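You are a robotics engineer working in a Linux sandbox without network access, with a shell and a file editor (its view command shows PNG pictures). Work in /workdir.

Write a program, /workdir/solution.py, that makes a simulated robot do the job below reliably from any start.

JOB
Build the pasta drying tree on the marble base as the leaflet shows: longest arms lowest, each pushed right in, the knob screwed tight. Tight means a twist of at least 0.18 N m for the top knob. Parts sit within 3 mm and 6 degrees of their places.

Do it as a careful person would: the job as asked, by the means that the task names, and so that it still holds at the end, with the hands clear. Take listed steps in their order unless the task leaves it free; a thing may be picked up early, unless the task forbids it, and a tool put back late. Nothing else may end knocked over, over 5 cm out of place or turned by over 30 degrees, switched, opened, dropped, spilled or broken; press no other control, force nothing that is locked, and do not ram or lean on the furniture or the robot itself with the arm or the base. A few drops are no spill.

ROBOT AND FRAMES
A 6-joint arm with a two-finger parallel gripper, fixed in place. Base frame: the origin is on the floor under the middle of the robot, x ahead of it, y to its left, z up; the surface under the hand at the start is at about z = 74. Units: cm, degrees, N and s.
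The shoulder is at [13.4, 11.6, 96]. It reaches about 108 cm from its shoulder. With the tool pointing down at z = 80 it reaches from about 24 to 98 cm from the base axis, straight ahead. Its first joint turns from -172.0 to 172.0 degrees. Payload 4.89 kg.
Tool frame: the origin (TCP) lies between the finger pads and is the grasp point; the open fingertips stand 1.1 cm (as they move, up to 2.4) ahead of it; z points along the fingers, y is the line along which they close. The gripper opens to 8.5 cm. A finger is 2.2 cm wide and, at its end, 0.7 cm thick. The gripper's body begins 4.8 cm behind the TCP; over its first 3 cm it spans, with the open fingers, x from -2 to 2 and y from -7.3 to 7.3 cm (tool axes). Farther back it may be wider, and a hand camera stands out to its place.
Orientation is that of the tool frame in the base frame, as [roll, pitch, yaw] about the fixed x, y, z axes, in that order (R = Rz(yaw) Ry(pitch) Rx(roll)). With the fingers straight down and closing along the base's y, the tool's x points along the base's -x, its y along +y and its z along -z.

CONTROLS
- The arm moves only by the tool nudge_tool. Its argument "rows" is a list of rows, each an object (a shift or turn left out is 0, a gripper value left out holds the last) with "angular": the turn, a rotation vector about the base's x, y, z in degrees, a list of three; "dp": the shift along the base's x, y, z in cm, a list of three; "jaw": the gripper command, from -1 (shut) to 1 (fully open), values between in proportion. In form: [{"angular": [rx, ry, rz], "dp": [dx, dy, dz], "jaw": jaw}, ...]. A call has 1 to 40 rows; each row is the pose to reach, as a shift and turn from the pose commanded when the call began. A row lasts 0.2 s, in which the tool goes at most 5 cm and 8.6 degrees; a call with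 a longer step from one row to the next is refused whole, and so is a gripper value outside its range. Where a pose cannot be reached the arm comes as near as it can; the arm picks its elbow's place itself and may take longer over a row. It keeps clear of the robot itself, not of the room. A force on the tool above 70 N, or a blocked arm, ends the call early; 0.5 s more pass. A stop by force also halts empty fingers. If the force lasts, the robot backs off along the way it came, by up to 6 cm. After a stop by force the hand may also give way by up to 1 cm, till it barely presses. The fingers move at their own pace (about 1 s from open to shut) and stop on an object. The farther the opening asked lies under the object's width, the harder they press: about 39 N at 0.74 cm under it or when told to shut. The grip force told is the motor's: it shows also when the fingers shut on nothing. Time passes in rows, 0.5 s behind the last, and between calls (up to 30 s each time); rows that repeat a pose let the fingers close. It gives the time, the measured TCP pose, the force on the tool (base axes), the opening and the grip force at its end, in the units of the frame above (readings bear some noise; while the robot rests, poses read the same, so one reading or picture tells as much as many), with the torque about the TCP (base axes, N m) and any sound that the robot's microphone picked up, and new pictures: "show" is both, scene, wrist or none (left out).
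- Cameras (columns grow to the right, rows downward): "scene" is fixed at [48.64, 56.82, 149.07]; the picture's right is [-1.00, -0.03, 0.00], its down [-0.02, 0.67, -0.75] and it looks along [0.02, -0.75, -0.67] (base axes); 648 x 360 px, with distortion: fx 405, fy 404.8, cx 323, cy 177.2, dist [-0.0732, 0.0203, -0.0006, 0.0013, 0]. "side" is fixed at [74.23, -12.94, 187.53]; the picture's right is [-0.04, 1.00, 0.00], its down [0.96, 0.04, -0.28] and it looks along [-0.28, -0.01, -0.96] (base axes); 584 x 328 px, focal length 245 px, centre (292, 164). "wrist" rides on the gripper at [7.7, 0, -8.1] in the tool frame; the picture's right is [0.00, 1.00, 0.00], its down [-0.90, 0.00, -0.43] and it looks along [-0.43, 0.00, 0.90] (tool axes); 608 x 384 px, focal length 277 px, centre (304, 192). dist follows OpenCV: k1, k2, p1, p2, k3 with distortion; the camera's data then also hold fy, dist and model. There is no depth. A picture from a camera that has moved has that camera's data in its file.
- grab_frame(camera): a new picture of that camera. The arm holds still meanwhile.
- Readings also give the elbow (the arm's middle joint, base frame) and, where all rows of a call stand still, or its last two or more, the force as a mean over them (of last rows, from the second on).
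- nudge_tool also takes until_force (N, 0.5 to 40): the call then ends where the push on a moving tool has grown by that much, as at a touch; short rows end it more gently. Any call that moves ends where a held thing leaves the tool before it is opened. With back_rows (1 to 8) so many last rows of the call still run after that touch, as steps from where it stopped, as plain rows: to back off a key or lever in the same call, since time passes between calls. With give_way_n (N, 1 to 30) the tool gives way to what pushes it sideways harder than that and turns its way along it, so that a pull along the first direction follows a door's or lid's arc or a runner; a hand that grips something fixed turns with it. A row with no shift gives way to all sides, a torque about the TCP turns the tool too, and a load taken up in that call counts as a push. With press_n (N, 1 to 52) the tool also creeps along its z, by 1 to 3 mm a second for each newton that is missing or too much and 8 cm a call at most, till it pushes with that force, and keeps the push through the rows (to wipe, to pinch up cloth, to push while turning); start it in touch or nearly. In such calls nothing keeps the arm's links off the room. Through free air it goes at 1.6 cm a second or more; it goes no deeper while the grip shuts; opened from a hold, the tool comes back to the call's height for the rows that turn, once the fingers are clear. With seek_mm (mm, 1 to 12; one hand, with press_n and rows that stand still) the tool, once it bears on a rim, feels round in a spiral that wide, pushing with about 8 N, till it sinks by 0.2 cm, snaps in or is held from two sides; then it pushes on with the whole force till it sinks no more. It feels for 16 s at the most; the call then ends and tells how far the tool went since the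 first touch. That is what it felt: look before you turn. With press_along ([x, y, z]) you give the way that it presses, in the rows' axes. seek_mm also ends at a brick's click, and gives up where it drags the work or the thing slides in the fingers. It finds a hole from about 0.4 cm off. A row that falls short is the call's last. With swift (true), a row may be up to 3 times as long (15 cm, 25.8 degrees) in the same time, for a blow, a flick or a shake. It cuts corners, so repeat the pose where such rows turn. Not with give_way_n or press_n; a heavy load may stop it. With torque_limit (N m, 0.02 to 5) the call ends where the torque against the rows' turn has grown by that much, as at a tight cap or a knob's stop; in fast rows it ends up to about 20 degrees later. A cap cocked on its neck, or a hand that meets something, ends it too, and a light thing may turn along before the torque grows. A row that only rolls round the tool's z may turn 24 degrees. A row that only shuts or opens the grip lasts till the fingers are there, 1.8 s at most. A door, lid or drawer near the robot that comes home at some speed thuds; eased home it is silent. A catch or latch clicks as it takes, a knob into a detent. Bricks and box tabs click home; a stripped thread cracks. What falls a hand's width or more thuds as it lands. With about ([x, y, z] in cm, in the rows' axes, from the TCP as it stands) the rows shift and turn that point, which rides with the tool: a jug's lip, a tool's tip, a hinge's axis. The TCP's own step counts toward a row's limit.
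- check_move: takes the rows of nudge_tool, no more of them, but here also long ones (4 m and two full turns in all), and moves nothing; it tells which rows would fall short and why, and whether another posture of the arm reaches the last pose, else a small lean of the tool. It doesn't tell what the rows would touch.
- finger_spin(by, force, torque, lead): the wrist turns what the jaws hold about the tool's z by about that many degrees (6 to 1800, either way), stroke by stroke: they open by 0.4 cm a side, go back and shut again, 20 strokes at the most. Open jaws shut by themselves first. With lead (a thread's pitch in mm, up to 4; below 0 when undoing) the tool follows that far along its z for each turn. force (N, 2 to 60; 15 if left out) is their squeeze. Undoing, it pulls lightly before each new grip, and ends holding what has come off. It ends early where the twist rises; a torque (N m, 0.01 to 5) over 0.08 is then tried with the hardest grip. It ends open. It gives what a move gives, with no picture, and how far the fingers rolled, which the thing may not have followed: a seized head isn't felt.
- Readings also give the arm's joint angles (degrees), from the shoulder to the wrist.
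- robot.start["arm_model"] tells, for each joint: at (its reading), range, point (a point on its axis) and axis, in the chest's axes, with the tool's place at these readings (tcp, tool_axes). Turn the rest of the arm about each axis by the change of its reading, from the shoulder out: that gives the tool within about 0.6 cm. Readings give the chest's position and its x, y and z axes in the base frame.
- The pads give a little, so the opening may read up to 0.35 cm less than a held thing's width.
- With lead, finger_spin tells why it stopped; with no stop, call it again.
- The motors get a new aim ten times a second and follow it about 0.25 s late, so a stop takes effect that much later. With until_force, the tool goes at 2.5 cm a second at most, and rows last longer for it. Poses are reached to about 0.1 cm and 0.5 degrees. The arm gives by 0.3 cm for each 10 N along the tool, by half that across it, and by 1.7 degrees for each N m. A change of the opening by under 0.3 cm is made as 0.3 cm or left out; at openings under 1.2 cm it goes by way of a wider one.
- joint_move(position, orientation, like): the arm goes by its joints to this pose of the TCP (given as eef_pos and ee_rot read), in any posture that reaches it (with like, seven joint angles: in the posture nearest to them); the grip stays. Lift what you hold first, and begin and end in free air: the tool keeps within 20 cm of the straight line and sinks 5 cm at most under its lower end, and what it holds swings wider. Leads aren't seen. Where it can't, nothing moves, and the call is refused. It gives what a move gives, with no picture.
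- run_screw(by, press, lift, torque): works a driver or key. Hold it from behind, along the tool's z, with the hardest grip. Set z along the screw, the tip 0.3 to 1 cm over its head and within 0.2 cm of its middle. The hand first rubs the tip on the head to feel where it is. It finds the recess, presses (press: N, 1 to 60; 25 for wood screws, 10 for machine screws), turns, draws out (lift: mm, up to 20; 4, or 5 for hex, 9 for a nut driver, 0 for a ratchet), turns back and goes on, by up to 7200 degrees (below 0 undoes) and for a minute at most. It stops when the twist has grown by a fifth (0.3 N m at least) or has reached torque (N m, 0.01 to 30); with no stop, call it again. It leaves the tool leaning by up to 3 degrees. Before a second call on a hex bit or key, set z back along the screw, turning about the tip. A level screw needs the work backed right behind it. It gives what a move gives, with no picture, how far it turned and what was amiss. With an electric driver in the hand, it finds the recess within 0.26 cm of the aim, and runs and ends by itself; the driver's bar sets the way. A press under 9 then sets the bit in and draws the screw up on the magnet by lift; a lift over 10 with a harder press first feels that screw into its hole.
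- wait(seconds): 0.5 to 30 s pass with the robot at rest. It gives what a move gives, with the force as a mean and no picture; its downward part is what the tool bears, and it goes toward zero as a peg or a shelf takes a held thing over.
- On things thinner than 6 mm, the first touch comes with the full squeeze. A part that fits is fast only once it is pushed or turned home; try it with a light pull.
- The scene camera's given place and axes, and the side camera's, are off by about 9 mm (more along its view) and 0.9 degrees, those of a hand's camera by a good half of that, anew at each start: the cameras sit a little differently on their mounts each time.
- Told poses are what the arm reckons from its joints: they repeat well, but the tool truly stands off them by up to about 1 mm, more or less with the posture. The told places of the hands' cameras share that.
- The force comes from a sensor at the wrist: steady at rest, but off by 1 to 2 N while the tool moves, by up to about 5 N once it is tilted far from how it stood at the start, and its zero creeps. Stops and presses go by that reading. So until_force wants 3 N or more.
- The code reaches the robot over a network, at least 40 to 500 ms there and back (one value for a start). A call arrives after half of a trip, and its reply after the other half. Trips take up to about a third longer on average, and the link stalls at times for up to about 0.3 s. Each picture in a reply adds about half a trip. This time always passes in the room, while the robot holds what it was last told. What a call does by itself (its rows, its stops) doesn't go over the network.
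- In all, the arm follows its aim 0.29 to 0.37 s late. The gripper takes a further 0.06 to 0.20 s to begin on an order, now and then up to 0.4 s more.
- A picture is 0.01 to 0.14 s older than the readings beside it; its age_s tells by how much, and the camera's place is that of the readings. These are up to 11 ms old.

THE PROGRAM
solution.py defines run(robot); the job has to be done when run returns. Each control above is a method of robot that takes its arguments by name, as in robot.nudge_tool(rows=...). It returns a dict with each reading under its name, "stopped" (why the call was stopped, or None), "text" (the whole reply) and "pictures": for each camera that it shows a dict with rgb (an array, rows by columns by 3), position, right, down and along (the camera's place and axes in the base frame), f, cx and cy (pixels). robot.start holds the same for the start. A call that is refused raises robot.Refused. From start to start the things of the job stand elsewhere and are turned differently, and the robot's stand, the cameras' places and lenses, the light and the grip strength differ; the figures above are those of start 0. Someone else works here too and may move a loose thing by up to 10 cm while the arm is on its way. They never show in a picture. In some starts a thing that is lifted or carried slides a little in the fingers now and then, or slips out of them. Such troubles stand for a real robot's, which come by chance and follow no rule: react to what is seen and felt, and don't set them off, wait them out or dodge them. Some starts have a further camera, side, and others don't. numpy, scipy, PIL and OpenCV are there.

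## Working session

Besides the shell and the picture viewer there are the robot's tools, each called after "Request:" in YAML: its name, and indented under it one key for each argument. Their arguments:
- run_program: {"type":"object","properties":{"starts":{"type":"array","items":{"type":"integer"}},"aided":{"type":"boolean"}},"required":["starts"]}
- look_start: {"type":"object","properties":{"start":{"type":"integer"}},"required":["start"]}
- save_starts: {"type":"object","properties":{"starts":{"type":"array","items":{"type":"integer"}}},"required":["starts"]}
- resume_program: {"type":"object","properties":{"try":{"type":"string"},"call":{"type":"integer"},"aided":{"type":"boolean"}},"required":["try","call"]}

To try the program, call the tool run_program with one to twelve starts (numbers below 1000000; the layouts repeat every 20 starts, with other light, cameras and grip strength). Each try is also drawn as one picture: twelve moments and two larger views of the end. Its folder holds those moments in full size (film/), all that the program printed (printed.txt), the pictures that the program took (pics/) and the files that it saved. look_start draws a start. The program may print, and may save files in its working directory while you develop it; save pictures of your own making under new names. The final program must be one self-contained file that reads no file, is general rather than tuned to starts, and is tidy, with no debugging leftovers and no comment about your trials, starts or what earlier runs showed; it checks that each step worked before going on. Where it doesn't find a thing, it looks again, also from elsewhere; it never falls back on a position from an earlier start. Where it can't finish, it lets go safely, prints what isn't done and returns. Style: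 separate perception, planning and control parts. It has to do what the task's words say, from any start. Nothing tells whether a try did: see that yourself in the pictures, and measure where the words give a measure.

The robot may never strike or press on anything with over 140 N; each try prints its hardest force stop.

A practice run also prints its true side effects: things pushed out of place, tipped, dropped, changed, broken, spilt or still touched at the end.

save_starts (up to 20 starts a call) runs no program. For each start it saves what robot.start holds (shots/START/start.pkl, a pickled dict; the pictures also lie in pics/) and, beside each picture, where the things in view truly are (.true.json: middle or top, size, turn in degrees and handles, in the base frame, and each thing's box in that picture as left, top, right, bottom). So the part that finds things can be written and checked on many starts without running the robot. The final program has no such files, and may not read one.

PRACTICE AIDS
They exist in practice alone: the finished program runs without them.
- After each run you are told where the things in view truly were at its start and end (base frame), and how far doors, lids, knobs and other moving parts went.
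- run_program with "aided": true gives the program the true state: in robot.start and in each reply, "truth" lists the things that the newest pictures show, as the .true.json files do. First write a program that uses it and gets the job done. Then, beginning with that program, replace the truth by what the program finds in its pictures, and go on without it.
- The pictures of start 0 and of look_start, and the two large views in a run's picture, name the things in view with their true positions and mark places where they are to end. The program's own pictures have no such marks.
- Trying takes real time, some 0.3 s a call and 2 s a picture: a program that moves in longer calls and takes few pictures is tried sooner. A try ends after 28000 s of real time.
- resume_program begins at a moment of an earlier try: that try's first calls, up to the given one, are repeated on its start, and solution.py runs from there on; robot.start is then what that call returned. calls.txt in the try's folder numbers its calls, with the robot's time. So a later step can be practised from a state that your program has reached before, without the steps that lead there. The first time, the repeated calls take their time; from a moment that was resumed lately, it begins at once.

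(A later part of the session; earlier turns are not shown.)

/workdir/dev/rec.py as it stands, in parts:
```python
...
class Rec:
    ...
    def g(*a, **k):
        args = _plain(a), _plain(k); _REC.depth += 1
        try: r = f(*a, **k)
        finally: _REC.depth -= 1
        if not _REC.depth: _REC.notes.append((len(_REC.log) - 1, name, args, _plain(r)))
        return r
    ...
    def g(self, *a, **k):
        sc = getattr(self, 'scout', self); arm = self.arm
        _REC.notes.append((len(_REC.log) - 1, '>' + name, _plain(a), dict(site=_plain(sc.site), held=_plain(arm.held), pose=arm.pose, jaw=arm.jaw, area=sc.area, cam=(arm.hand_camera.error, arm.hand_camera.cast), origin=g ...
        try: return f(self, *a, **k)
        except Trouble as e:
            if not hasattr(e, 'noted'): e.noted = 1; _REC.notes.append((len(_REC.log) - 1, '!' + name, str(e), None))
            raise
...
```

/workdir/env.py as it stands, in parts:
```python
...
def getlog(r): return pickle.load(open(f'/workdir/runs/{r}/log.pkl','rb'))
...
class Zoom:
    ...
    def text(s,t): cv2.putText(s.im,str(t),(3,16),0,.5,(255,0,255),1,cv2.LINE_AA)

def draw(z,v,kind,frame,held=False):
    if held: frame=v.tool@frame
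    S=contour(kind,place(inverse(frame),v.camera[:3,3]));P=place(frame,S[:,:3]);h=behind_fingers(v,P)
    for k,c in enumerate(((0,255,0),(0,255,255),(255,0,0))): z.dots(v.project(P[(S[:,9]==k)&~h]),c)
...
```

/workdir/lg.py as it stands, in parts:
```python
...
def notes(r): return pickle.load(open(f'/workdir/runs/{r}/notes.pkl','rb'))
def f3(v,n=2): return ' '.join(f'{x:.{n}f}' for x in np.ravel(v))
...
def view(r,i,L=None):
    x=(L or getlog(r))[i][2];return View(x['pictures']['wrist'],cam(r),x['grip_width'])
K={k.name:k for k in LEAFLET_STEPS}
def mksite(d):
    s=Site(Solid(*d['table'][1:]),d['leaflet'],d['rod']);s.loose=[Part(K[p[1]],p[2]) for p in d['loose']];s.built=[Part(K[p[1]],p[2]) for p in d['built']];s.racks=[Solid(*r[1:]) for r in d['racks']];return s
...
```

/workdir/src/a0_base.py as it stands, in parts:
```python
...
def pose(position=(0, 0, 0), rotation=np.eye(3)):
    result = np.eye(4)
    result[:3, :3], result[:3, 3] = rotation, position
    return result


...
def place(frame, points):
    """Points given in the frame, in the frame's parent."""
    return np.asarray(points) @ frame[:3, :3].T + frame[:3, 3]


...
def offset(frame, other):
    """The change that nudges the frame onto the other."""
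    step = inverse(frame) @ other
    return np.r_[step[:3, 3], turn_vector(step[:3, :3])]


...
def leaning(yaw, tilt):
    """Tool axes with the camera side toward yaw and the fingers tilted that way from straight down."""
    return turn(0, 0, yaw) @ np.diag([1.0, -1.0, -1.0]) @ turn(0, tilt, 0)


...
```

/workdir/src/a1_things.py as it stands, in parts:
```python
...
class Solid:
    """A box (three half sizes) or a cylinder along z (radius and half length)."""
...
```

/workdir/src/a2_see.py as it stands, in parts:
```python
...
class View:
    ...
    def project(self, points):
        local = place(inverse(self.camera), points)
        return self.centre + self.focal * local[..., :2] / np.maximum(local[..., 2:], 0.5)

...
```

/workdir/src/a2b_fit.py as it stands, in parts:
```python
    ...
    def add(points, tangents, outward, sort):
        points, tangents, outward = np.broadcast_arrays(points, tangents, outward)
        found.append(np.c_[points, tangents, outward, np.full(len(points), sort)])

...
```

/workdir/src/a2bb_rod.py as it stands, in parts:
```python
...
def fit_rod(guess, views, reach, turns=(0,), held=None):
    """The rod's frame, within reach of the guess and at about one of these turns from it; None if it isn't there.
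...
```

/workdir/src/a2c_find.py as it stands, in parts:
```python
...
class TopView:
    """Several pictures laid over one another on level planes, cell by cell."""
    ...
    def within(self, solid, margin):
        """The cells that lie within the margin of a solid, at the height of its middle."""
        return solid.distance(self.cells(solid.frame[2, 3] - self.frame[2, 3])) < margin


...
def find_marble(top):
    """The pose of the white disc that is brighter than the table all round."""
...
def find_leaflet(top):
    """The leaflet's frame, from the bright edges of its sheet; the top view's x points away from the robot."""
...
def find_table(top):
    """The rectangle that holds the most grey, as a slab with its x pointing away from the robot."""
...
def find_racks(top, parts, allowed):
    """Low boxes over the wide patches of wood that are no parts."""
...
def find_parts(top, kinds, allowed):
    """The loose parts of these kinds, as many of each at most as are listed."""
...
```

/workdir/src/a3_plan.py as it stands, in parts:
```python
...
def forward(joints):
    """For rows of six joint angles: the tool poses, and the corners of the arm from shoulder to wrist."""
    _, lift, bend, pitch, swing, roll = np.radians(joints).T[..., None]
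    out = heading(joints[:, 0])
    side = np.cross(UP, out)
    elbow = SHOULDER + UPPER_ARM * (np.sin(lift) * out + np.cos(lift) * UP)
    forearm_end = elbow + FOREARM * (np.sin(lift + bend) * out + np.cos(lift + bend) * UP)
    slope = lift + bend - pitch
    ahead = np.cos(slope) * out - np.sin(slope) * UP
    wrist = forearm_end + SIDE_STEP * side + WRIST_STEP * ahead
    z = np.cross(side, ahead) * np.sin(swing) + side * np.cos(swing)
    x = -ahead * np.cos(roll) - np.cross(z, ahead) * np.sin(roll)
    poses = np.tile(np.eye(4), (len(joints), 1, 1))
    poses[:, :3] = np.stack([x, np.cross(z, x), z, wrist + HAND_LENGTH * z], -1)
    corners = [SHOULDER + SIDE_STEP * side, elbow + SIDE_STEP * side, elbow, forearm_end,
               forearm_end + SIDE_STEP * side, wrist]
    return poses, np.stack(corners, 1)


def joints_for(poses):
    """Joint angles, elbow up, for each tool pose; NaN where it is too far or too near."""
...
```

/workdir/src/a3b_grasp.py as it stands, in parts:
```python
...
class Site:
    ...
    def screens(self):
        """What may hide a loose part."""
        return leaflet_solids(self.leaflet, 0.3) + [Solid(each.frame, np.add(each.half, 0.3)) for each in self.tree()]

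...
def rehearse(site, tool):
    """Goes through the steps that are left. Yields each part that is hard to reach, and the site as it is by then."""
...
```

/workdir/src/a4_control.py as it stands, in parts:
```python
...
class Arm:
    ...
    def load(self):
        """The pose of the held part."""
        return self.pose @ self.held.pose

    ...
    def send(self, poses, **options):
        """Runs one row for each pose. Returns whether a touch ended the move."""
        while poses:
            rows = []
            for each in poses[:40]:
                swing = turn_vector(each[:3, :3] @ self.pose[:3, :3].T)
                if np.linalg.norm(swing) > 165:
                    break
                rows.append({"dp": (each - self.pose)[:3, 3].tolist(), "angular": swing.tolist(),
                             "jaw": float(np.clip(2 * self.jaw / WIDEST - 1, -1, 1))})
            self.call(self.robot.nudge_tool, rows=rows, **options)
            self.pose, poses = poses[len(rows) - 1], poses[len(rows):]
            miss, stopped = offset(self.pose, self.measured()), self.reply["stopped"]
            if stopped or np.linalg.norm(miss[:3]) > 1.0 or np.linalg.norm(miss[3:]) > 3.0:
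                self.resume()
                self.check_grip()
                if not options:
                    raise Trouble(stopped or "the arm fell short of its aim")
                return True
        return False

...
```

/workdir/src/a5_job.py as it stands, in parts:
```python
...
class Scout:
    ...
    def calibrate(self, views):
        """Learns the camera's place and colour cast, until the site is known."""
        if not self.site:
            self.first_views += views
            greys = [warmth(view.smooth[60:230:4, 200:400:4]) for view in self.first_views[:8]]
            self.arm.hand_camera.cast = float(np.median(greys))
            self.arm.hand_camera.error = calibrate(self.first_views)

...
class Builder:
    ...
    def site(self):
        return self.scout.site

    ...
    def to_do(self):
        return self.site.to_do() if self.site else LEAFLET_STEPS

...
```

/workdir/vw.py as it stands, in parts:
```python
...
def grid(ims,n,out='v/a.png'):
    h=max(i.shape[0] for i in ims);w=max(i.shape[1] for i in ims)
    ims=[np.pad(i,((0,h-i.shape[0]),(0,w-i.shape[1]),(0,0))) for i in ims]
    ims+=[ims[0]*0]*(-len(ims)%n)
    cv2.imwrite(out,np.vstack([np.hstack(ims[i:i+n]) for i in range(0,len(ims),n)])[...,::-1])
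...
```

```bash
cd /workdir; cat runs/020_start100/printed.txt; python - <<'E'
import pickle,numpy as np
o=pickle.load(open('runs/020_start100/out.pkl','rb'));last=None
for up,aside,d,w in o:
    if (up,aside)!=last: print('up',up,'side',aside);last=(up,aside)
    if d>-0.06: print('  d %.2f F ax %+.1f up %+.1f sd %+.1f | T %+.2f %+.2f %+.2f | dp %+.2f %+.2f %+.2f'%(d,*w))
E
```

```text
up 0 side 0
  d -0.05 F ax +0.1 up -0.1 sd -0.0 | T -0.02 +0.00 -0.00 | dp -0.03 -0.03 +0.05
  d 0.00 F ax +0.2 up -0.2 sd -0.3 | T +0.03 +0.03 +0.00 | dp +0.01 -0.03 +0.10
  d 0.05 F ax +0.2 up -0.2 sd -0.3 | T +0.03 +0.03 -0.01 | dp -0.04 -0.03 +0.09
  d 0.10 F ax -0.0 up -0.2 sd -0.3 | T +0.02 +0.00 -0.03 | dp +0.05 -0.04 +0.05
  d 0.15 F ax +0.1 up -0.2 sd -0.2 | T +0.03 +0.02 -0.02 | dp -0.00 -0.04 +0.05
  d 0.20 F ax -0.1 up -0.2 sd -0.2 | T +0.01 +0.00 -0.02 | dp +0.03 -0.02 +0.06
  d 0.25 F ax +0.1 up -0.2 sd -0.1 | T +0.02 +0.01 +0.01 | dp -0.02 -0.02 +0.06
  d 0.30 F ax -0.2 up -0.2 sd -0.3 | T +0.02 -0.01 -0.03 | dp +0.02 -0.02 +0.07
  d 0.35 F ax +0.1 up -0.3 sd -0.3 | T +0.03 +0.00 -0.02 | dp -0.03 -0.03 +0.07
  d 0.40 F ax +0.1 up +0.2 sd +0.0 | T -0.00 -0.01 +0.01 | dp +0.03 -0.03 +0.01
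  d 0.45 F ax +0.1 up +0.3 sd +0.1 | T -0.01 -0.01 +0.02 | dp -0.02 -0.02 +0.01
  d 0.50 F ax -0.0 up -0.1 sd -0.2 | T +0.03 +0.01 -0.04 | dp +0.03 -0.02 +0.06
up 0.1 side 0
  d -0.05 F ax +0.1 up -0.0 sd +0.0 | T -0.00 +0.00 +0.01 | dp -0.00 -0.01 +0.07
  d 0.00 F ax +0.1 up +0.0 sd -0.0 | T -0.01 -0.01 +0.02 | dp -0.05 -0.01 +0.07
  d 0.05 F ax +0.2 up -0.3 sd -0.2 | T +0.01 +0.01 +0.01 | dp +0.02 -0.00 +0.02
  d 0.10 F ax +0.2 up -0.4 sd -0.2 | T +0.01 +0.02 +0.03 | dp -0.03 -0.00 +0.02
  d 0.15 F ax +0.2 up -0.5 sd -0.1 | T +0.02 +0.03 +0.02 | dp +0.02 -0.01 +0.05
  d 0.20 F ax +0.2 up -0.5 sd -0.1 | T +0.03 +0.03 +0.03 | dp -0.03 -0.01 +0.05
  d 0.25 F ax +0.4 up -0.4 sd -0.5 | T +0.04 +0.05 +0.01 | dp +0.03 -0.01 +0.06
  d 0.30 F ax +0.4 up -0.4 sd -0.6 | T +0.05 +0.06 +0.03 | dp -0.02 -0.01 +0.06
  d 0.35 F ax -0.1 up -0.9 sd -0.6 | T +0.08 +0.06 -0.05 | dp +0.03 -0.02 +0.01
  d 0.40 F ax -0.1 up -0.9 sd -0.6 | T +0.08 +0.05 -0.06 | dp -0.02 -0.02 +0.01
  d 0.45 F ax +0.0 up -0.9 sd -0.6 | T +0.05 +0.04 -0.05 | dp +0.04 -0.03 +0.04
  d 0.50 F ax -0.0 up -0.9 sd -0.5 | T +0.07 +0.04 -0.07 | dp -0.01 -0.03 +0.04
up -0.1 side 0
  d -0.05 F ax -0.5 up -0.0 sd -0.1 | T -0.01 -0.01 -0.04 | dp -0.01 -0.00 +0.07
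  d 0.00 F ax -3.0 up -0.0 sd +0.0 | T -0.02 -0.03 -0.05 | dp -0.01 -0.00 -0.00
  d 0.05 F ax -3.9 up -0.2 sd -0.2 | T -0.02 -0.05 -0.06 | dp -0.06 -0.00 +0.01
  d 0.10 F ax -4.0 up -0.2 sd -0.1 | T -0.03 -0.05 -0.06 | dp -0.11 -0.00 +0.01
up 0 side 0.1
  d -0.05 F ax -0.5 up -0.2 sd -0.3 | T +0.02 +0.00 -0.06 | dp +0.04 -0.04 -0.02
  d 0.00 F ax -0.7 up +0.0 sd -0.5 | T +0.02 +0.00 -0.10 | dp +0.08 -0.03 -0.01
  d 0.05 F ax -0.8 up +0.0 sd -0.5 | T +0.03 +0.01 -0.08 | dp +0.03 -0.03 -0.01
  d 0.10 F ax -2.0 up +0.6 sd -0.9 | T +0.07 +0.04 -0.01 | dp +0.04 +0.01 +0.01
  d 0.15 F ax -1.9 up +0.6 sd -0.8 | T +0.07 +0.05 +0.00 | dp -0.00 +0.01 +0.01
  d 0.20 F ax -3.0 up +1.1 sd -1.2 | T +0.09 +0.08 +0.07 | dp -0.01 +0.04 -0.02
  d 0.25 F ax -1.1 up +0.8 sd -1.0 | T +0.08 +0.07 -0.02 | dp +0.01 +0.01 +0.01
  d 0.30 F ax -0.5 up +0.5 sd -0.9 | T +0.04 +0.03 -0.01 | dp +0.05 +0.01 +0.04
  d 0.35 F ax -0.3 up +0.4 sd -0.8 | T +0.04 +0.04 -0.01 | dp -0.00 +0.01 +0.04
  d 0.40 F ax +0.5 up +0.0 sd -0.6 | T +0.05 +0.06 +0.06 | dp +0.08 +0.02 -0.01
  d 0.45 F ax +0.5 up +0.0 sd -0.6 | T +0.06 +0.07 +0.05 | dp +0.03 +0.02 -0.02
  d 0.50 F ax +0.2 up +0.2 sd -0.9 | T +0.08 +0.08 +0.06 | dp +0.06 +0.03 +0.01
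up 0 side -0.1
  d -0.05 F ax +0.2 up +0.2 sd -0.5 | T +0.03 +0.04 +0.03 | dp -0.03 -0.01 +0.01
  d 0.00 F ax +0.0 up +0.4 sd -0.5 | T +0.02 +0.03 -0.01 | dp +0.04 -0.02 +0.04
  d 0.05 F ax -0.1 up +0.4 sd -0.5 | T +0.04 +0.05 +0.03 | dp -0.01 -0.02 +0.03
  d 0.10 F ax -0.3 up +0.7 sd -0.0 | T -0.05 -0.02 -0.02 | dp +0.03 -0.01 -0.02
  d 0.15 F ax -0.2 up +0.7 sd +0.0 | T -0.05 -0.02 +0.01 | dp -0.02 -0.01 -0.02
  d 0.20 F ax -0.7 up +0.7 sd -0.1 | T -0.01 -0.01 -0.08 | dp +0.02 -0.01 +0.01
  d 0.25 F ax -0.5 up +0.6 sd -0.1 | T -0.03 -0.02 -0.09 | dp -0.03 -0.02 +0.01
  d 0.30 F ax -0.6 up +0.5 sd -0.3 | T +0.01 +0.01 -0.09 | dp -0.01 -0.01 +0.03
  d 0.35 F ax -0.5 up +0.5 sd -0.3 | T +0.01 +0.00 -0.08 | dp -0.06 -0.01 +0.03
  d 0.40 F ax -0.5 up +0.3 sd -0.2 | T -0.01 -0.01 -0.11 | dp +0.03 -0.02 -0.02
  d 0.45 F ax -0.5 up +0.2 sd -0.2 | T -0.02 -0.02 -0.09 | dp -0.02 -0.02 -0.02
  d 0.50 F ax -0.6 up +0.2 sd -0.3 | T -0.02 -0.01 -0.09 | dp +0.03 -0.00 +0.01
up 0.2 side 0
  d -0.05 F ax +0.5 up +0.1 sd -0.7 | T +0.07 +0.08 +0.09 | dp -0.01 +0.02 +0.05
  d 0.00 F ax +0.5 up +0.1 sd -0.7 | T +0.07 +0.08 +0.09 | dp -0.06 +0.02 +0.05
  d 0.05 F ax -0.3 up -0.5 sd -1.0 | T +0.10 +0.11 +0.12 | dp -0.01 -0.01 -0.00
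  d 0.10 F ax -0.2 up -0.5 sd -0.9 | T +0.09 +0.10 +0.11 | dp -0.05 -0.01 -0.00
  d 0.15 F ax -0.8 up -0.6 sd -0.2 | T -0.00 +0.05 +0.18 | dp -0.02 -0.02 +0.04
  d 0.20 F ax -0.5 up -0.4 sd -0.2 | T +0.02 +0.05 +0.13 | dp -0.06 -0.01 +0.04
  d 0.25 F ax -0.5 up -0.4 sd -0.5 | T +0.03 +0.03 +0.09 | dp -0.05 -0.04 +0.06
  d 0.30 F ax -0.3 up -0.4 sd -0.5 | T -0.01 -0.01 +0.07 | dp -0.09 -0.04 +0.06
  d 0.35 F ax -0.2 up -0.6 sd -0.4 | T -0.00 +0.00 +0.02 | dp -0.03 -0.03 -0.02
  d 0.40 F ax -0.2 up -0.5 sd -0.4 | T -0.00 +0.01 +0.04 | dp -0.08 -0.03 -0.02
  d 0.45 F ax -0.4 up -0.2 sd -0.4 | T -0.04 -0.01 +0.07 | dp -0.01 -0.07 +0.04
  d 0.50 F ax -0.3 up -0.2 sd -0.4 | T -0.01 +0.00 +0.03 | dp -0.06 -0.07 +0.04
up -0.2 side 0
  d -0.05 F ax +0.3 up +0.1 sd +0.5 | T -0.07 -0.04 +0.05 | dp -0.01 -0.02 -0.02
  d 0.00 F ax -0.8 up -0.5 sd +0.2 | T -0.06 -0.07 -0.00 | dp +0.01 -0.01 +0.02
  d 0.05 F ax -1.1 up -0.6 sd +0.2 | T -0.06 -0.07 +0.02 | dp -0.04 -0.01 +0.02
  d 0.10 F ax -3.8 up -0.2 sd +0.5 | T -0.06 -0.05 +0.05 | dp -0.08 -0.01 -0.08
  d 0.15 F ax -3.8 up -0.3 sd +0.5 | T -0.06 -0.04 +0.05 | dp -0.13 -0.02 -0.08
  d 0.20 F ax -6.0 up -0.2 sd -0.0 | T -0.09 -0.11 +0.06 | dp -0.17 -0.01 -0.04
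up 0 side 0.2
  d -0.05 F ax +0.1 up -0.1 sd +0.0 | T -0.02 +0.00 +0.04 | dp -0.01 -0.01 -0.03
  d 0.00 F ax -0.4 up +0.0 sd +0.6 | T -0.08 -0.06 -0.03 | dp +0.04 -0.01 +0.01
  d 0.05 F ax -0.4 up +0.0 sd +0.6 | T -0.09 -0.07 -0.03 | dp -0.01 -0.01 -0.00
  d 0.10 F ax -3.7 up +0.7 sd +1.1 | T -0.08 +0.01 -0.00 | dp -0.03 -0.01 -0.04
  d 0.15 F ax -3.8 up +0.5 sd +0.9 | T -0.06 +0.01 -0.00 | dp -0.09 -0.04 -0.04
  d 0.20 F ax -3.7 up +0.4 sd +0.7 | T -0.06 +0.00 +0.01 | dp -0.14 -0.04 -0.04
  d 0.25 F ax -6.3 up +0.7 sd +1.1 | T -0.09 +0.01 +0.02 | dp -0.18 -0.05 +0.03
up 0 side -0.2
  d -0.05 F ax +0.4 up +0.6 sd -0.7 | T +0.08 +0.06 +0.09 | dp +0.01 +0.01 -0.01
  d 0.00 F ax +0.4 up +0.6 sd -0.8 | T +0.09 +0.07 +0.08 | dp -0.04 +0.01 -0.01
  d 0.05 F ax +0.6 up +0.7 sd -1.0 | T +0.08 +0.08 +0.10 | dp +0.01 +0.01 +0.02
  d 0.10 F ax +0.6 up +0.7 sd -0.9 | T +0.07 +0.08 +0.10 | dp -0.04 +0.01 +0.02
  d 0.15 F ax -0.8 up +1.1 sd -0.9 | T +0.06 +0.04 +0.09 | dp -0.03 +0.02 +0.04
  d 0.20 F ax +0.1 up +1.3 sd -0.6 | T +0.03 +0.03 +0.05 | dp +0.03 +0.03 +0.06
  d 0.25 F ax +0.4 up +1.3 sd -0.5 | T +0.02 +0.03 +0.07 | dp -0.02 +0.03 +0.06
  d 0.30 F ax +0.0 up +1.5 sd -0.2 | T -0.01 +0.02 +0.10 | dp +0.05 +0.07 +0.01
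  d 0.35 F ax +0.2 up +1.5 sd -0.2 | T -0.01 +0.02 +0.08 | dp +0.00 +0.06 +0.01
  d 0.40 F ax +0.3 up +1.4 sd -0.6 | T +0.04 +0.05 +0.08 | dp +0.04 +0.04 +0.05
  d 0.45 F ax +0.4 up +1.4 sd -0.6 | T +0.01 +0.04 +0.12 | dp -0.01 +0.04 +0.05
  d 0.50 F ax +0.5 up +1.3 sd -0.4 | T -0.03 +0.01 +0.11 | dp +0.01 +0.04 +0.09
up 0.3 side 0
  d -0.05 F ax -0.4 up -0.3 sd -0.2 | T +0.02 +0.00 -0.05 | dp -0.04 -0.03 +0.07
  d 0.00 F ax -0.6 up -0.3 sd -0.2 | T +0.01 +0.00 -0.05 | dp -0.09 -0.02 +0.07
  d 0.05 F ax -3.1 up +0.0 sd -0.4 | T +0.07 +0.04 -0.04 | dp -0.12 -0.02 +0.03
  d 0.10 F ax -3.5 up -0.1 sd -0.5 | T +0.07 +0.04 -0.04 | dp -0.17 -0.02 +0.03
  d 0.15 F ax -3.4 up -0.1 sd -0.5 | T +0.08 +0.04 -0.02 | dp -0.22 -0.03 +0.03
  d 0.20 F ax -7.0 up +0.5 sd +0.0 | T +0.09 +0.10 -0.01 | dp -0.21 -0.00 -0.01
up 0 side 0
  d -0.05 F ax -0.5 up +0.2 sd +0.5 | T -0.07 -0.07 -0.04 | dp -0.02 -0.00 -0.02
  d 0.00 F ax -0.1 up -0.0 sd +0.5 | T -0.05 -0.05 -0.04 | dp +0.04 -0.00 +0.01
  d 0.05 F ax -0.2 up -0.0 sd +0.5 | T -0.05 -0.05 -0.04 | dp -0.01 -0.00 -0.00
  d 0.10 F ax -0.2 up -0.1 sd +0.9 | T -0.11 -0.09 -0.05 | dp +0.06 -0.01 -0.03
  d 0.15 F ax -0.2 up -0.1 sd +0.9 | T -0.13 -0.09 -0.03 | dp +0.01 -0.01 -0.03
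  d 0.20 F ax -2.6 up +0.2 sd +0.7 | T -0.09 -0.08 -0.04 | dp -0.02 -0.00 -0.01
  d 0.25 F ax -2.6 up +0.2 sd +0.8 | T -0.10 -0.09 -0.02 | dp -0.05 +0.01 -0.01
  d 0.30 F ax -0.9 up +0.1 sd -0.1 | T +0.03 -0.02 -0.12 | dp +0.01 +0.02 +0.01
  d 0.35 F ax -1.2 up -0.2 sd -0.4 | T +0.08 +0.00 -0.14 | dp +0.09 +0.02 -0.04
  d 0.40 F ax -1.2 up -0.2 sd -0.4 | T +0.07 -0.02 -0.18 | dp +0.04 +0.02 -0.04
  d 0.45 F ax -1.5 up +0.1 sd -0.3 | T +0.02 -0.08 -0.20 | dp +0.08 -0.01 -0.01
  d 0.50 F ax -1.5 up +0.2 sd -0.4 | T -0.01 -0.08 -0.18 | dp +0.03 -0.01 -0.01
```

```bash
cd /workdir; cat > t.py <<'E'
from lg import *
def bad(r):
    N=notes(r);out=[]
    for i,x in enumerate(N):
        if x[1][0]=='!' and 'not where' in x[2]: out.append((N[i-1],x[2]))
    return out
ims=[]
for s in (100,101,103,105,107,109):
    r=f'019_start{s}';L=getlog(r)
    for f,t in bad(r)[:2]:
        c=f[0];v=view(r,c,L)
        if f[1]=='fit': kind=K[f[2][0][0]];g=f[2][0][1]
        elif f[1]=='fit_resting': kind=K[f[2][0][0][1]];g=f[2][0][0][2]
        else: print(s,c,f[1],t);continue
        print(s,c,f[1],t,f3(offset(g,f[3][1])),f3(f[3][2]))
        z=Zoom(v,v.project(g[:3,3]),260,200,2,1.2);draw(z,v,kind,f[3][1]);z.text(f'{s} {c}');ims.append(z.im)
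grid(ims,4)
E
python t.py
```

```text
100 375 fit the dark hub is not where it was 0.03 -0.09 -0.01 0.01 -0.01 0.00 nan 0.39 nan
100 427 fit the dark hub is not where it was 0.28 -0.21 -0.04 0.04 -0.04 -0.00 nan 0.39 nan
101 280 fit_resting the short sleeve is not where it was -0.00 0.03 -0.00 -0.00 -0.00 0.00 nan 0.00 0.00
103 262 fit the dark hub is not where it was -0.05 -0.10 0.02 -0.01 -0.02 0.00 nan 0.48 nan
105 34 fit_resting the short sleeve is not where it was -0.01 0.01 -0.00 -0.00 -0.00 0.00 nan 0.00 0.00
107 54 fit_resting the pale hub is not where it was -0.04 -0.07 0.00 -0.00 0.00 0.01 nan 0.00 0.00
109 565 fit the pale hub is not where it was -0.06 -0.04 -0.07 -0.00 -0.03 -2.10 nan 0.26 0.31
109 622 fit the pale hub is not where it was -0.23 -0.22 -0.13 -0.01 -0.01 -2.04 nan 0.32 0.49
```

View /workdir/v/a.png

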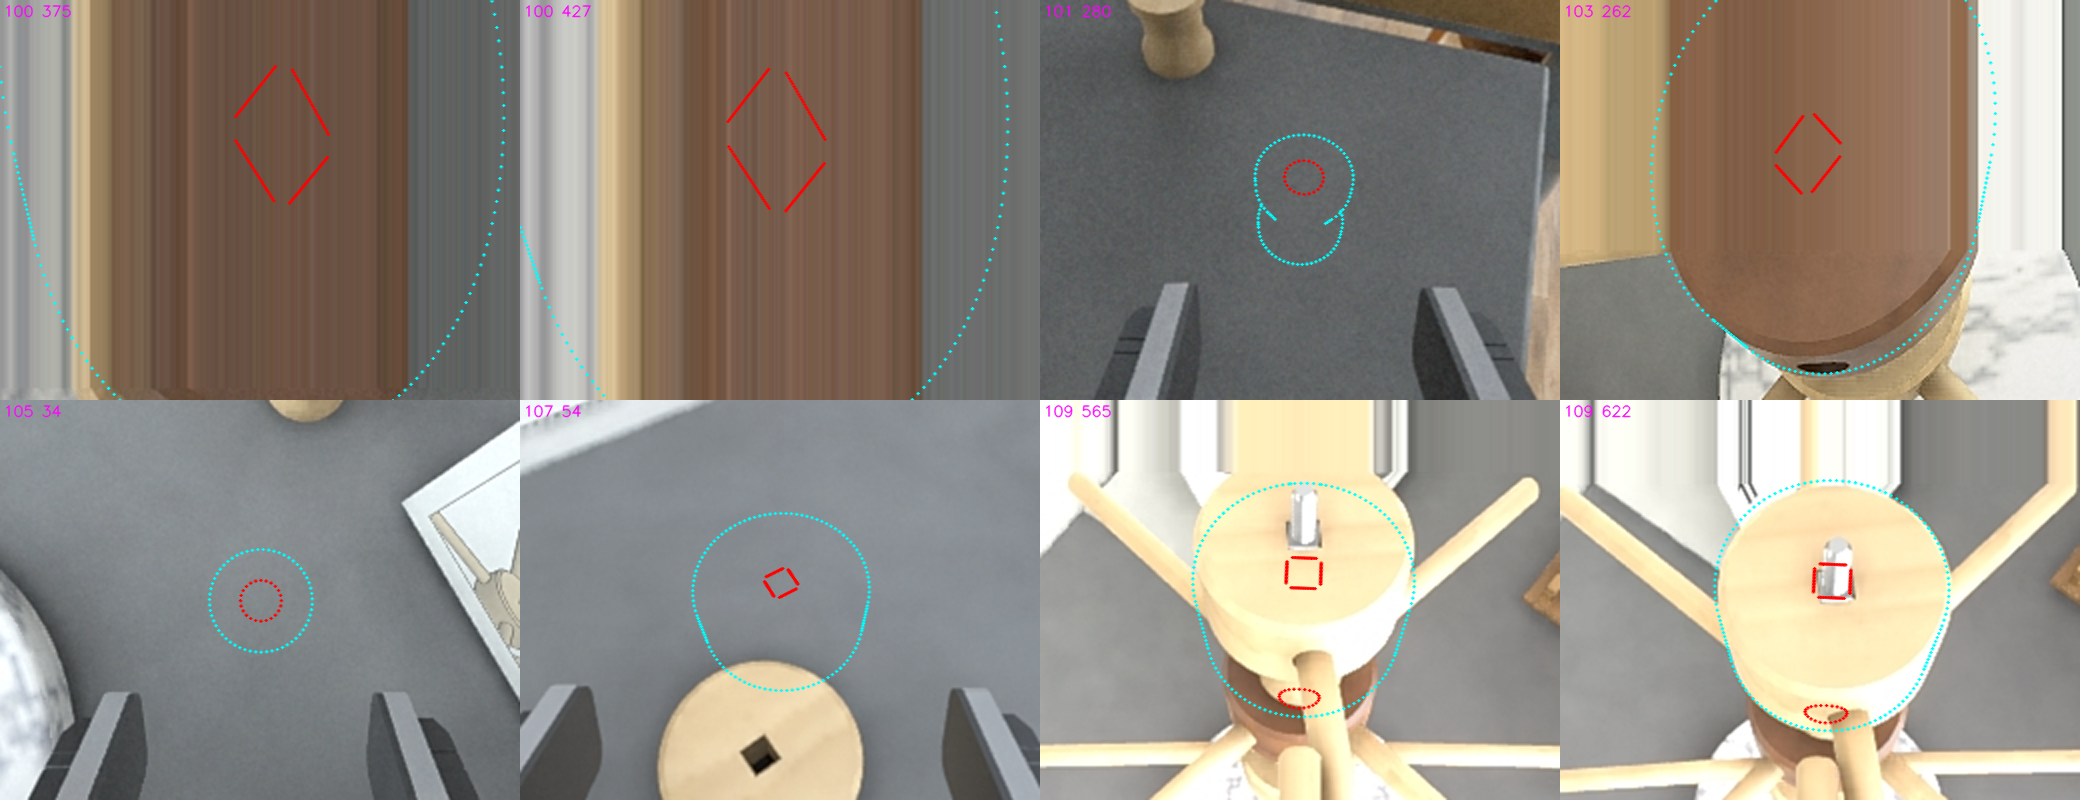

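```bash
cd /workdir; python - <<'E'
from lg import *
for s in (106,108,105):
    r=f'019_start{s}';L=getlog(r);N=notes(r)
    tr=[x for x in N if x[1][0]=='!'];print(s,[(x[0],x[1],x[2]) for x in tr][:6])
    c=[x[0] for x in tr if 'fell short' in x[2] or 'reach' in x[2]][0]
    for i in range(c-2,c+1):
        n,k,x=L[i];T=pose(x['eef_pos'],Rotation.from_euler('xyz',x['ee_rot'],degrees=True).as_matrix())
        print(i,len(k['rows']),k['rows'][-1]['dp'],x['eef_pos'],x['joint angles'],joints_for([T])[0])
    t=L[c][2]['text'];print(t[t.find('chest axes')+60:][:500])
E
```

```text
106 [(55, '!thread', 'the arm fell short of its aim')]
53 3 [7.689084733760673, -2.2078321087096384, 0.0024906765659409302] [51.22, -53.35, 99.69] [-71.0, 62.5, 0.0, 21.2, 28.7, 60.3, 19.2] [-70.99   62.539  21.087  28.627  60.351  19.163]Traceback (most recent call last):
  File "<stdin>", line 8, in <module>
KeyError: 'dp'
```

```bash
cd /workdir; python lc.py 019_start109 | sed -n 2,24p | cut -c1-420
```

```text
0 0s explore  19/19
38 138s put_down  H(0.03 -0.06 -0.17,-0.0|1.00)
44 155s step long sleeve H(0.04 -0.05 -0.05,-0.1|0.80) F(-0.03 0.02 -0.04,-0.0|0.99 0.86)
63 205s step pale hub STOP69[stopped in row 5: the held thing left the tool; the commande] H(0.00 -0.04 -0.09,-0.0|0.99) F(-0.01 -0.00 -0.05,-0.9|0.90 1.00)
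87 257s step long arm H(-0.19 0.05 0.01,1.8|0.68) F(-0.05 -0.02 0.00,0.0|0.58 0.77) P29/31 S(-0.02|0.66 1.00)
102 289s step long arm H(-0.03 0.01 0.12,11.7|0.45) F(-0.08 0.05 -0.03,0.4|0.81 1.00) P15/31 H(-0.40 0.04 -0.02,-0.6|0.36) F(-0.04 0.06 0.04,0.9|0.88 1.00) P5/31 H(-0.69 0.03 -0.06,-3.8|0.46) F(-0.06 0.05 0.02,0.8|0.92 1.00) P8/30 H(-0.10 -0.01 -0.02,-0.7|0.46) F(-0.05 0.04 -0.01,0.9|0.92 1.00) P8/30 H(-0.02 -0.01 -0.01,-0.2|0.38) F(-0.05 0.05 -0.04,0.9|0.91 1.00) P10/31 H(0.11 -0.01 0.01,0.6|0.46) F(-0.05 0.04 -0.05
164 392s put_down  H(-0.02 0.03 -0.01,-0.3|0.96)
170 408s explore  16/16
187 444s step long arm H(-0.00 0.02 0.00,0.0|0.36) F(-0.04 0.03 -0.02,1.0|0.90 1.00) P29/31 S(-0.01|0.89 1.00)
202 496s step long arm H(-0.01 0.03 0.00,-0.1|1.00) F(-0.03 0.02 0.03,1.0|0.76 1.00) P7/30 H(-0.01 -0.00 0.00,-0.2|1.00) F(-0.02 0.05 0.03,1.4|0.66 0.90) P8/31 H(-0.03 0.00 -0.00,-0.2|1.00) F(-0.03 0.01 0.01,0.9|0.72 0.94) P27/30 S(-0.07|0.97 1.00)
231 549s step long arm H(-0.06 0.04 -0.02,-0.4|0.77) F(-0.11 0.02 -0.11,1.0|0.84 1.00) P30/31 S(-0.10|0.86 1.00)
247 586s step short sleeve H(0.04 -0.04 -0.09,-0.1|0.76) F(-0.00 -0.03 -0.00,-0.0|0.58 0.93)
265 628s step dark hub H(0.03 -0.04 -0.02,-0.1|0.80) F(0.01 0.03 -0.02,0.0|0.85 nan)
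286 678s step medium arm H(-0.05 0.04 -0.01,-0.3|0.56) F(0.00 0.04 -0.02,-0.2|0.91 1.00) P29/30 S(-0.00|0.67 1.00)
301 713s step medium arm H(0.00 0.03 0.00,-0.0|0.59) F(-0.01 0.14 -0.10,0.3|0.92 0.99) P21/31 S(-0.80|0.78 1.00) P12/13 S(0.02|0.83 1.00)
324 760s step medium arm H(-0.05 0.03 -0.01,-0.3|0.88) F(-0.06 0.03 -0.05,0.4|0.75 1.00) P10/30 H(0.20 -0.00 0.07,0.9|0.87) F(-0.02 0.03 -0.02,0.5|0.73 0.96) P8/30 H(-0.11 -0.00 -0.03,-0.6|0.88) F(-0.02 0.02 -0.08,0.1|0.76 1.00) P29/31 S(-0.08|0.92 1.00)
353 816s step medium arm H(-0.09 0.04 -0.01,-0.3|0.98) F(-0.00 0.10 -0.07,-0.1|0.92 1.00) P29/31 S(0.02|0.87 1.00)
369 853s step short sleeve H(0.14 -0.08 -0.14,0.1|0.79) SEEK F(-0.02 -0.00 -0.03,-0.0|0.81 0.80)
389 909s step pale hub H(0.05 0.05 -0.06,0.1|0.92) F(-0.01 -0.00 -0.07,0.6|0.85 0.92)
407 951s step short arm H(-0.11 0.04 0.01,2.6|0.78) F(-0.01 0.00 -0.05,-0.1|0.84 0.93) P9/30 H(-0.21 0.01 0.13,7.2|0.75) F(-0.00 0.01 -0.01,0.1|0.82 0.88) P8/30 H(-0.20 0.01 0.05,0.2|0.84) F(0.00 0.03 0.00,-0.2|0.84 1.00) P8/31 H(-0.24 0.00 0.11,3.1|0.84) F(-0.00 0.03 -0.01,0.5|0.78 0.92) P8/30 H(0.07 0.00 0.06,0.1|0.82) F(0.00 0.04 -0.01,0.4|0.84 0.88) P9/31 H(-0.01 0.01 0.09,2.9|0.81) F(0.02 0.03 -0.01,0.0|0.80 nan
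469 1046s put_down  H(-0.02 0.00 0.02,0.1|0.95)
475 1059s explore  5/5
492 1094s step short arm H(0.01 0.02 0.01,0.0|0.86) F(-0.07 0.02 -0.04,-1.1|0.80 0.96) P29/30 S(0.00|0.69 0.36) !!the short arm is not in its socket
```

```bash
cd /workdir; python - <<'E'
from lg import *
for s in (106,108,105):
    r=f'019_start{s}';L=getlog(r);N=notes(r)
    tr=[x for x in N if x[1][0]=='!'];print(s,[(x[0],x[1],x[2]) for x in tr][:5])
    c=[x[0] for x in tr if 'fell short' in x[2] or 'reach' in x[2]][0]
    for i in range(c-1,c+1):
        n,k,x=L[i];T=pose(x['eef_pos'],Rotation.from_euler('xyz',x['ee_rot'],degrees=True).as_matrix())
        print(i,len(k['rows']),k['rows'][-1].get('dp'),x['eef_pos'],x['joint angles'],joints_for([T])[0])
    t=L[c][2]['text'];print(t[t.find('chest axes')+60:][:500])
E
cat > t.py <<'E'
from lg import *
r='019_start109';L=getlog(r);N=notes(r);ims=[]
for f in [x for x in N if x[1]=='fit_held' and 'arm' in x[2][0][0]]:
    if f[0] in (97,) or 102<f[0]<125 or 186<f[0]<200 or 286<f[0]<300 or 407<f[0]<432:
        v=view(r,f[0],L);k=K[f[2][0][0]];tip=v.project(place(v.tool@f[2][0][1],[0,0,k.length/2]))
        z=Zoom(v,(304,tip[1]+80),120,240,2);draw(z,v,k,f[3][1],True);z.text(f"{f[0]} {offset(f[2][0][1],f[3][1])[4]:.1f}");ims.append(z.im)
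grid(ims,8)
E
python t.py
```

```text
106 [(55, '!thread', 'the arm fell short of its aim')]
54 1 None [51.21, -53.35, 99.69] [-71.0, 62.4, 0.0, 21.3, 28.8, 60.3, 19.2] [-70.988  62.418  21.289  28.817  60.383  19.218]
55 8 [-2.183918011482298, 6.772137493056633, 10.075122871477603] [51.13, -53.23, 104.71] [-71.1, 68.7, 0.0, 1.1, 15.0, 60.2, 19.2] [-71.062     nan     nan     nan  60.254  19.207]
0]]
108 [(174, '!thread', 'the arm fell short of its aim'), (209, '!thread', 'the arm fell short of its aim')]
173 1 None [56.77, -40.05, 99.69] [-52.8, 59.9, 0.0, 22.9, 30.1, 83.2, 5.1] [-52.829  59.863  22.991  30.158  83.223   5.062]
174 7 [-6.418034675764353, 3.227294167581505, 6.7151486644757625] [56.69, -39.94, 104.57] [-52.8, 66.9, 0.0, 1.6, 15.7, 83.2, 5.0] [-52.829  66.93    1.491  15.625  83.215   5.05 ]
0]]
105 [(34, '!take', 'the short sleeve is not where it was'), (367, '!push_in', 'the medium arm does not go into its socket'), (551, '!push_in', 'the short arm does not go into its socket'), (551, '!put_down', 'the pose is out of reach'), (551, '!put_down', 'the pose is out of reach')]
550 31 [-2.9320450259031787, 0.634907085790708, 0.002226766546101544] [69.7, -35.25, 101.59] [-33.6, 37.6, 0.0, 58.5, 90.3, 108.2, -18.7] [-33.592  37.633  58.468  90.333 108.094 -18.692]
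551 4 [1.4651243195204842, -0.34320161971150753, 0.026074466285734843] [71.17, -35.63, 101.66] [-33.1, 40.3, 0.0, 53.8, 87.9, 108.3, -18.6] [-33.132  40.328  53.782  87.875 108.337 -18.623]
0]]
```

View /workdir/v/a.png

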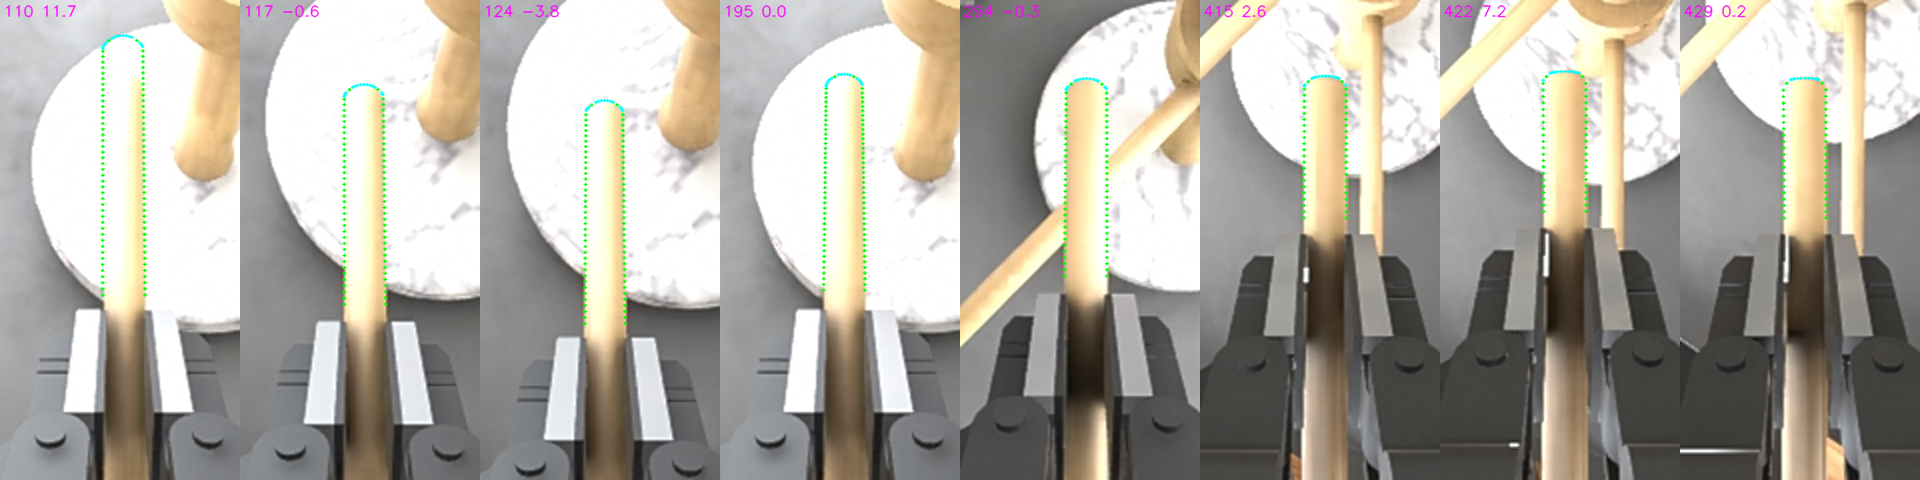

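```bash
cd /workdir; python - <<'E'
from lg import *
for f in sorted(glob.glob('runs/01[5-9]*/log.pkl')):
    r=f.split('/')[1];L=getlog(r)
    for i,(n,k,x) in enumerate(L):
        if 'left the tool' in (x.get('stopped') or ''):
            print(r,i,x['time_s'],len(k['rows']),k['rows'][-1]['dp'],x['eef_pos'],L[i-1][2]['eef_pos'],L[i-1][2]['grip_width'],x['stopped'][:200], x['text'][-100:] if 'sound' in x['text'] else '')
E
cat > t2.py <<'E'
import resource
from lg import *
def rss(t): print(t,resource.getrusage(resource.RUSAGE_SELF).ru_maxrss//1024,'MB',round(time.time()-t0,1),flush=True)
t0=time.time();rss('start')
r='019_start106';L=getlog(r);N=notes(r);rss('log')
st=[x for x in N if x[1]=='>take_stock'][0];site=mksite(st[3]['site']);V=[view(r,v[1],L) for v in st[2][0]];rss('views')
calibrate(V);rss('calib')
area0=[x for x in N if x[1]=='>explore'][0][3]['area']
top=TopView(V[:8],area0,(50,85));find_leaflet(top);rss('leaflet');find_marble(top);rss('marble');find_table(top);rss('table')
g=[x for x in N if x[1]=='fit_rod'][0];fit_rod(g[2][0][0],V[8:],.5,range(-45,45,5));rss('rod')
area=st[3]['area'];top2=TopView(V,area,np.add(site.table.half[:2],4),site.screens());allowed=top2.within(Solid(area,site.table.half),-1.0)
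site.loose=find_parts(top2,site.to_do(),allowed);rss('parts');site.racks=find_racks(top2,site.loose,allowed)
list(rehearse(site,pose([51,-13,114],leaning(180,0))));rss('rehearse')
E
python t2.py
```

```text
018_start7 43 401.2 5 [0.0, 0.0, 6.0] [35.1, -46.15, 83.86] [35.07, -46.11, 77.95] 0.99 stopped in row 5: the held thing left the tool; the commanded pose is now the measured one 
019_start107 222 614.1 5 [0.0, 0.0, 6.0] [35.12, -46.14, 83.94] [35.1, -46.14, 77.95] 1.0 stopped in row 5: the held thing left the tool; the commanded pose is now the measured one 
019_start109 69 216.9 5 [0.0, -3.552713678800501e-15, 6.0] [73.21, -30.3, 81.91] [73.22, -30.3, 76.41] 5.6 stopped in row 5: the held thing left the tool; the commanded pose is now the measured one 
start 91 MB 0.0
log 107 MB 0.0
views 150 MB 0.1
calib 210 MB 1.5
leaflet 394 MB 2.9
marble 421 MB 3.1
table 421 MB 3.5
rod 421 MB 6.5
parts 645 MB 24.3
rehearse 673 MB 28.7
```

```bash
cd /workdir; cat > t.py <<'E'
from lg import *
for s in (100,101,103,105,106,107,108,109):
    r=f'019_start{s}';L=getlog(r);N=notes(r);o=[]
    for c,name,args,st in N:
        if name not in('>push_in','>thread'): continue
        kind=K[st['held'][1]];h=st['held'][2]
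        f=[x for x in N if x[0]>=c and x[1]=='fit_held']
        if not f: continue
        f=f[0];x=L[f[0]][2];v=view(r,f[0],L);P=v.tool@h;Q=v.tool@f[3][1]
        T=[t for t in x['truth'] if t['name']==kind.name and np.linalg.norm(t['centre']-P[:3,3])<2]
        if not T: continue
        t=T[0];d=t['centre']-P[:3,3];e=np.diff(t['foot_top_z'])[0]
        if kind.family=='arm':
            tip=lambda A:place(A,[0,0,kind.length/2])[2]
            o.append(f"{c}{kind.name[0]}[ax{d@P[:3,2]:+.1f} z{d[2]:+.2f} e{e-1:.1f}|fit{tip(Q)-tip(P):+.2f}]")
        else: o.append(f"{c}{kind.name.split()[1][:2]}[xy{np.hypot(*d[:2]):.1f} z{d[2]:+.2f} t{t['tilt']}|{Q[2,3]-P[2,3]:+.2f}]")
    print(s,' '.join(o))
E
python t.py
```

```text
100 55sl[xy0.1 z-0.07 t0|-0.02] 74hu[xy0.0 z-0.09 t3|-0.12] 93l[ax-0.0 z-0.06 e0.1|fit-0.01] 108l[ax+0.0 z-0.05 e0.3|fit+0.04] 159l[ax+0.1 z-0.13 e0.4|fit-0.03] 181l[ax+0.0 z+0.01 e0.3|fit+0.08] 232sl[xy0.1 z-0.09 t1|-0.05] 250hu[xy0.1 z-0.26 t1|-0.31] 268m[ax+0.1 z-0.10 e0.2|fit+0.13] 319m[ax+0.1 z-0.10 e0.2|fit+0.06] 348m[ax-0.0 z-0.07 e0.2|fit-0.06] 363m[ax-0.0 z-0.05 e0.1|fit+0.02] 422m[ax-0.1 z-0.13 e0.1|fit+0.01] 474m[ax-0.0 z-0.12 e0.1|fit-0.00] 533m[ax-0.1 z-0.02 e0.2|fit+0.03] 592m[ax-0.1 z-0.02 e0.0|fit+0.07] 644m[ax-0.1 z-0.07 e0.1|fit+0.01] 696m[ax-0.0 z-0.04 e0.1|fit+0.03] 748m[ax-0.0 z-0.12 e0.1|fit+0.01]
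101 38sl[xy0.1 z+0.01 t0|-0.08] 57hu[xy0.1 z+0.03 t0|-0.13] 76l[ax+0.0 z+0.06 e0.2|fit-0.06] 91l[ax+0.0 z-0.03 e0.2|fit+0.02] 107l[ax+0.1 z-0.04 e0.1|fit-0.01] 122l[ax+0.0 z-0.00 e0.2|fit-0.03] 137sl[xy0.1 z+0.10 t0|-0.08] 155hu[xy0.1 z+0.08 t0|-0.05] 173m[ax-0.0 z-0.05 e0.2|fit-0.08] 188m[ax+0.0 z+0.06 e0.3|fit+0.03] 252m[ax-0.0 z+0.01 e0.2|fit+0.02] 268m[ax+0.0 z-0.12 e0.2|fit-0.14] 304sl[xy0.0 z-0.04 t0|-0.16] 322hu[xy0.0 z+0.01 t0|-0.19] 340s[ax-0.0 z-0.01 e0.2|fit-0.08]
103 39sl[xy0.1 z-0.05 t0|-0.05] 59hu[xy0.0 z+0.04 t0|-0.08] 78l[ax+0.1 z+0.06 e0.2|fit+0.07] 93l[ax-0.0 z-0.02 e0.2|fit-0.06] 108l[ax+0.0 z-0.11 e0.2|fit-0.06] 130l[ax+0.0 z+0.01 e0.5|fit-0.01] 145sl[xy0.2 z+0.02 t1|-0.03] 164hu[xy0.1 z-0.02 t0|-0.06] 183m[ax+0.0 z-0.04 e0.1|fit+0.07] 213m[ax+0.0 z-0.08 e0.2|fit-0.07] 228m[ax-0.0 z-0.03 e0.2|fit+0.00] 251m[ax+0.0 z-0.11 e0.1|fit-0.02] 293m[ax+0.0 z+0.03 e0.1|fit+0.02] 324sl[xy0.1 z+0.02 t2|-0.04] 343hu[xy0.1 z+0.03 t0|-0.06] 361s[ax+0.0 z+0.01 e0.2|fit-0.00]
105 70sl[xy0.1 z+0.01 t0|-0.12] 91hu[xy0.2 z+0.06 t0|-0.10] 110l[ax+0.0 z-0.04 e0.2|fit-0.03] 125l[ax-0.0 z+0.02 e0.3|fit-0.07] 140l[ax+0.0 z-0.00 e0.2|fit-0.02] 157l[ax-0.0 z-0.00 e0.1|fit-0.03] 186sl[xy0.2 z-0.05 t1|-0.12] 205hu[xy0.0 z+0.05 t0|-0.07] 223m[ax+0.1 z-0.04 e0.2|fit+0.09] 252m[ax+0.0 z-0.07 e0.1|fit-0.03] 282m[ax+0.1 z-0.07 e0.1|fit+0.02] 311m[ax+0.1 z+0.03 e0.1|fit+0.07] 397m[ax+0.0 z-0.13 e0.2|fit-0.06] 412sl[xy0.1 z-0.07 t1|-0.15] 430hu[xy0.1 z+0.01 t0|-0.15] 480s[ax+0.0 z+0.05 e0.2|fit+0.04]
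106 50sl[xy0.1 z+0.03 t0|-0.06]
107 38sl[xy0.1 z-0.02 t0|-0.11] 98hu[xy0.2 z-0.07 t0|-0.11] 118l[ax+0.1 z-0.06 e0.1|fit+0.13] 140l[ax-0.0 z-0.06 e0.2|fit-0.12] 155l[ax+0.0 z-0.01 e0.1|fit-0.01] 170l[ax+0.1 z+0.01 e0.2|fit+0.00] 185sl[xy0.2 z-0.13 t0|-0.21] 204hu[xy0.0 z+0.03 t0|-0.01] 231m[ax+0.2 z+0.33 e1.6|fit+0.06] 318m[ax+0.2 z+0.25 e1.5|fit-0.01] 371m[ax+0.1 z-0.05 e0.2|fit+0.04] 386m[ax+0.0 z-0.19 e0.2|fit-0.08] 416m[ax+0.0 z-0.08 e0.4|fit+0.01] 447sl[xy0.4 z+0.01 t1|+0.08] 465hu[xy0.1 z-0.02 t0|-0.05] 569s[ax+0.1 z-0.12 e0.1|fit+0.05]
108 63sl[xy0.0 z+0.03 t0|-0.03] 83hu[xy0.1 z+0.02 t0|-0.08] 101l[ax-0.1 z-0.04 e0.2|fit-0.08] 116l[ax-0.1 z-0.02 e0.2|fit-0.14] 131l[ax+0.0 z-0.01 e0.2|fit+0.07] 153l[ax+0.0 z-0.01 e0.1|fit-0.08] 169sl[xy0.1 z-0.03 t0|-0.18] 204sl[xy0.0 z-0.05 t0|-0.16]
109 50sl[xy0.0 z-0.04 t0|-0.05] 75hu[xy0.1 z+0.03 t0|-0.09] 93l[ax-0.0 z-0.02 e0.2|fit+0.06] 108l[ax+0.1 z+0.01 e0.2|fit+1.60] 193l[ax+0.1 z+0.06 e0.3|fit+0.00] 208l[ax+0.1 z-0.14 e0.3|fit-0.01] 237l[ax-0.1 z+0.01 e0.1|fit-0.10] 253sl[xy0.0 z+0.08 t0|-0.09] 274hu[xy0.0 z+0.09 t0|-0.02] 292m[ax-0.0 z+0.03 e0.1|fit-0.08] 307m[ax+0.0 z-0.03 e0.1|fit-0.00] 330m[ax+0.0 z-0.10 e0.3|fit-0.06] 360m[ax-0.1 z-0.13 e0.3|fit-0.13] 376sl[xy0.2 z+0.01 t1|-0.14] 395hu[xy0.0 z+0.12 t0|-0.06] 498s[ax+0.0 z-0.04 e0.3|fit+0.01]
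```

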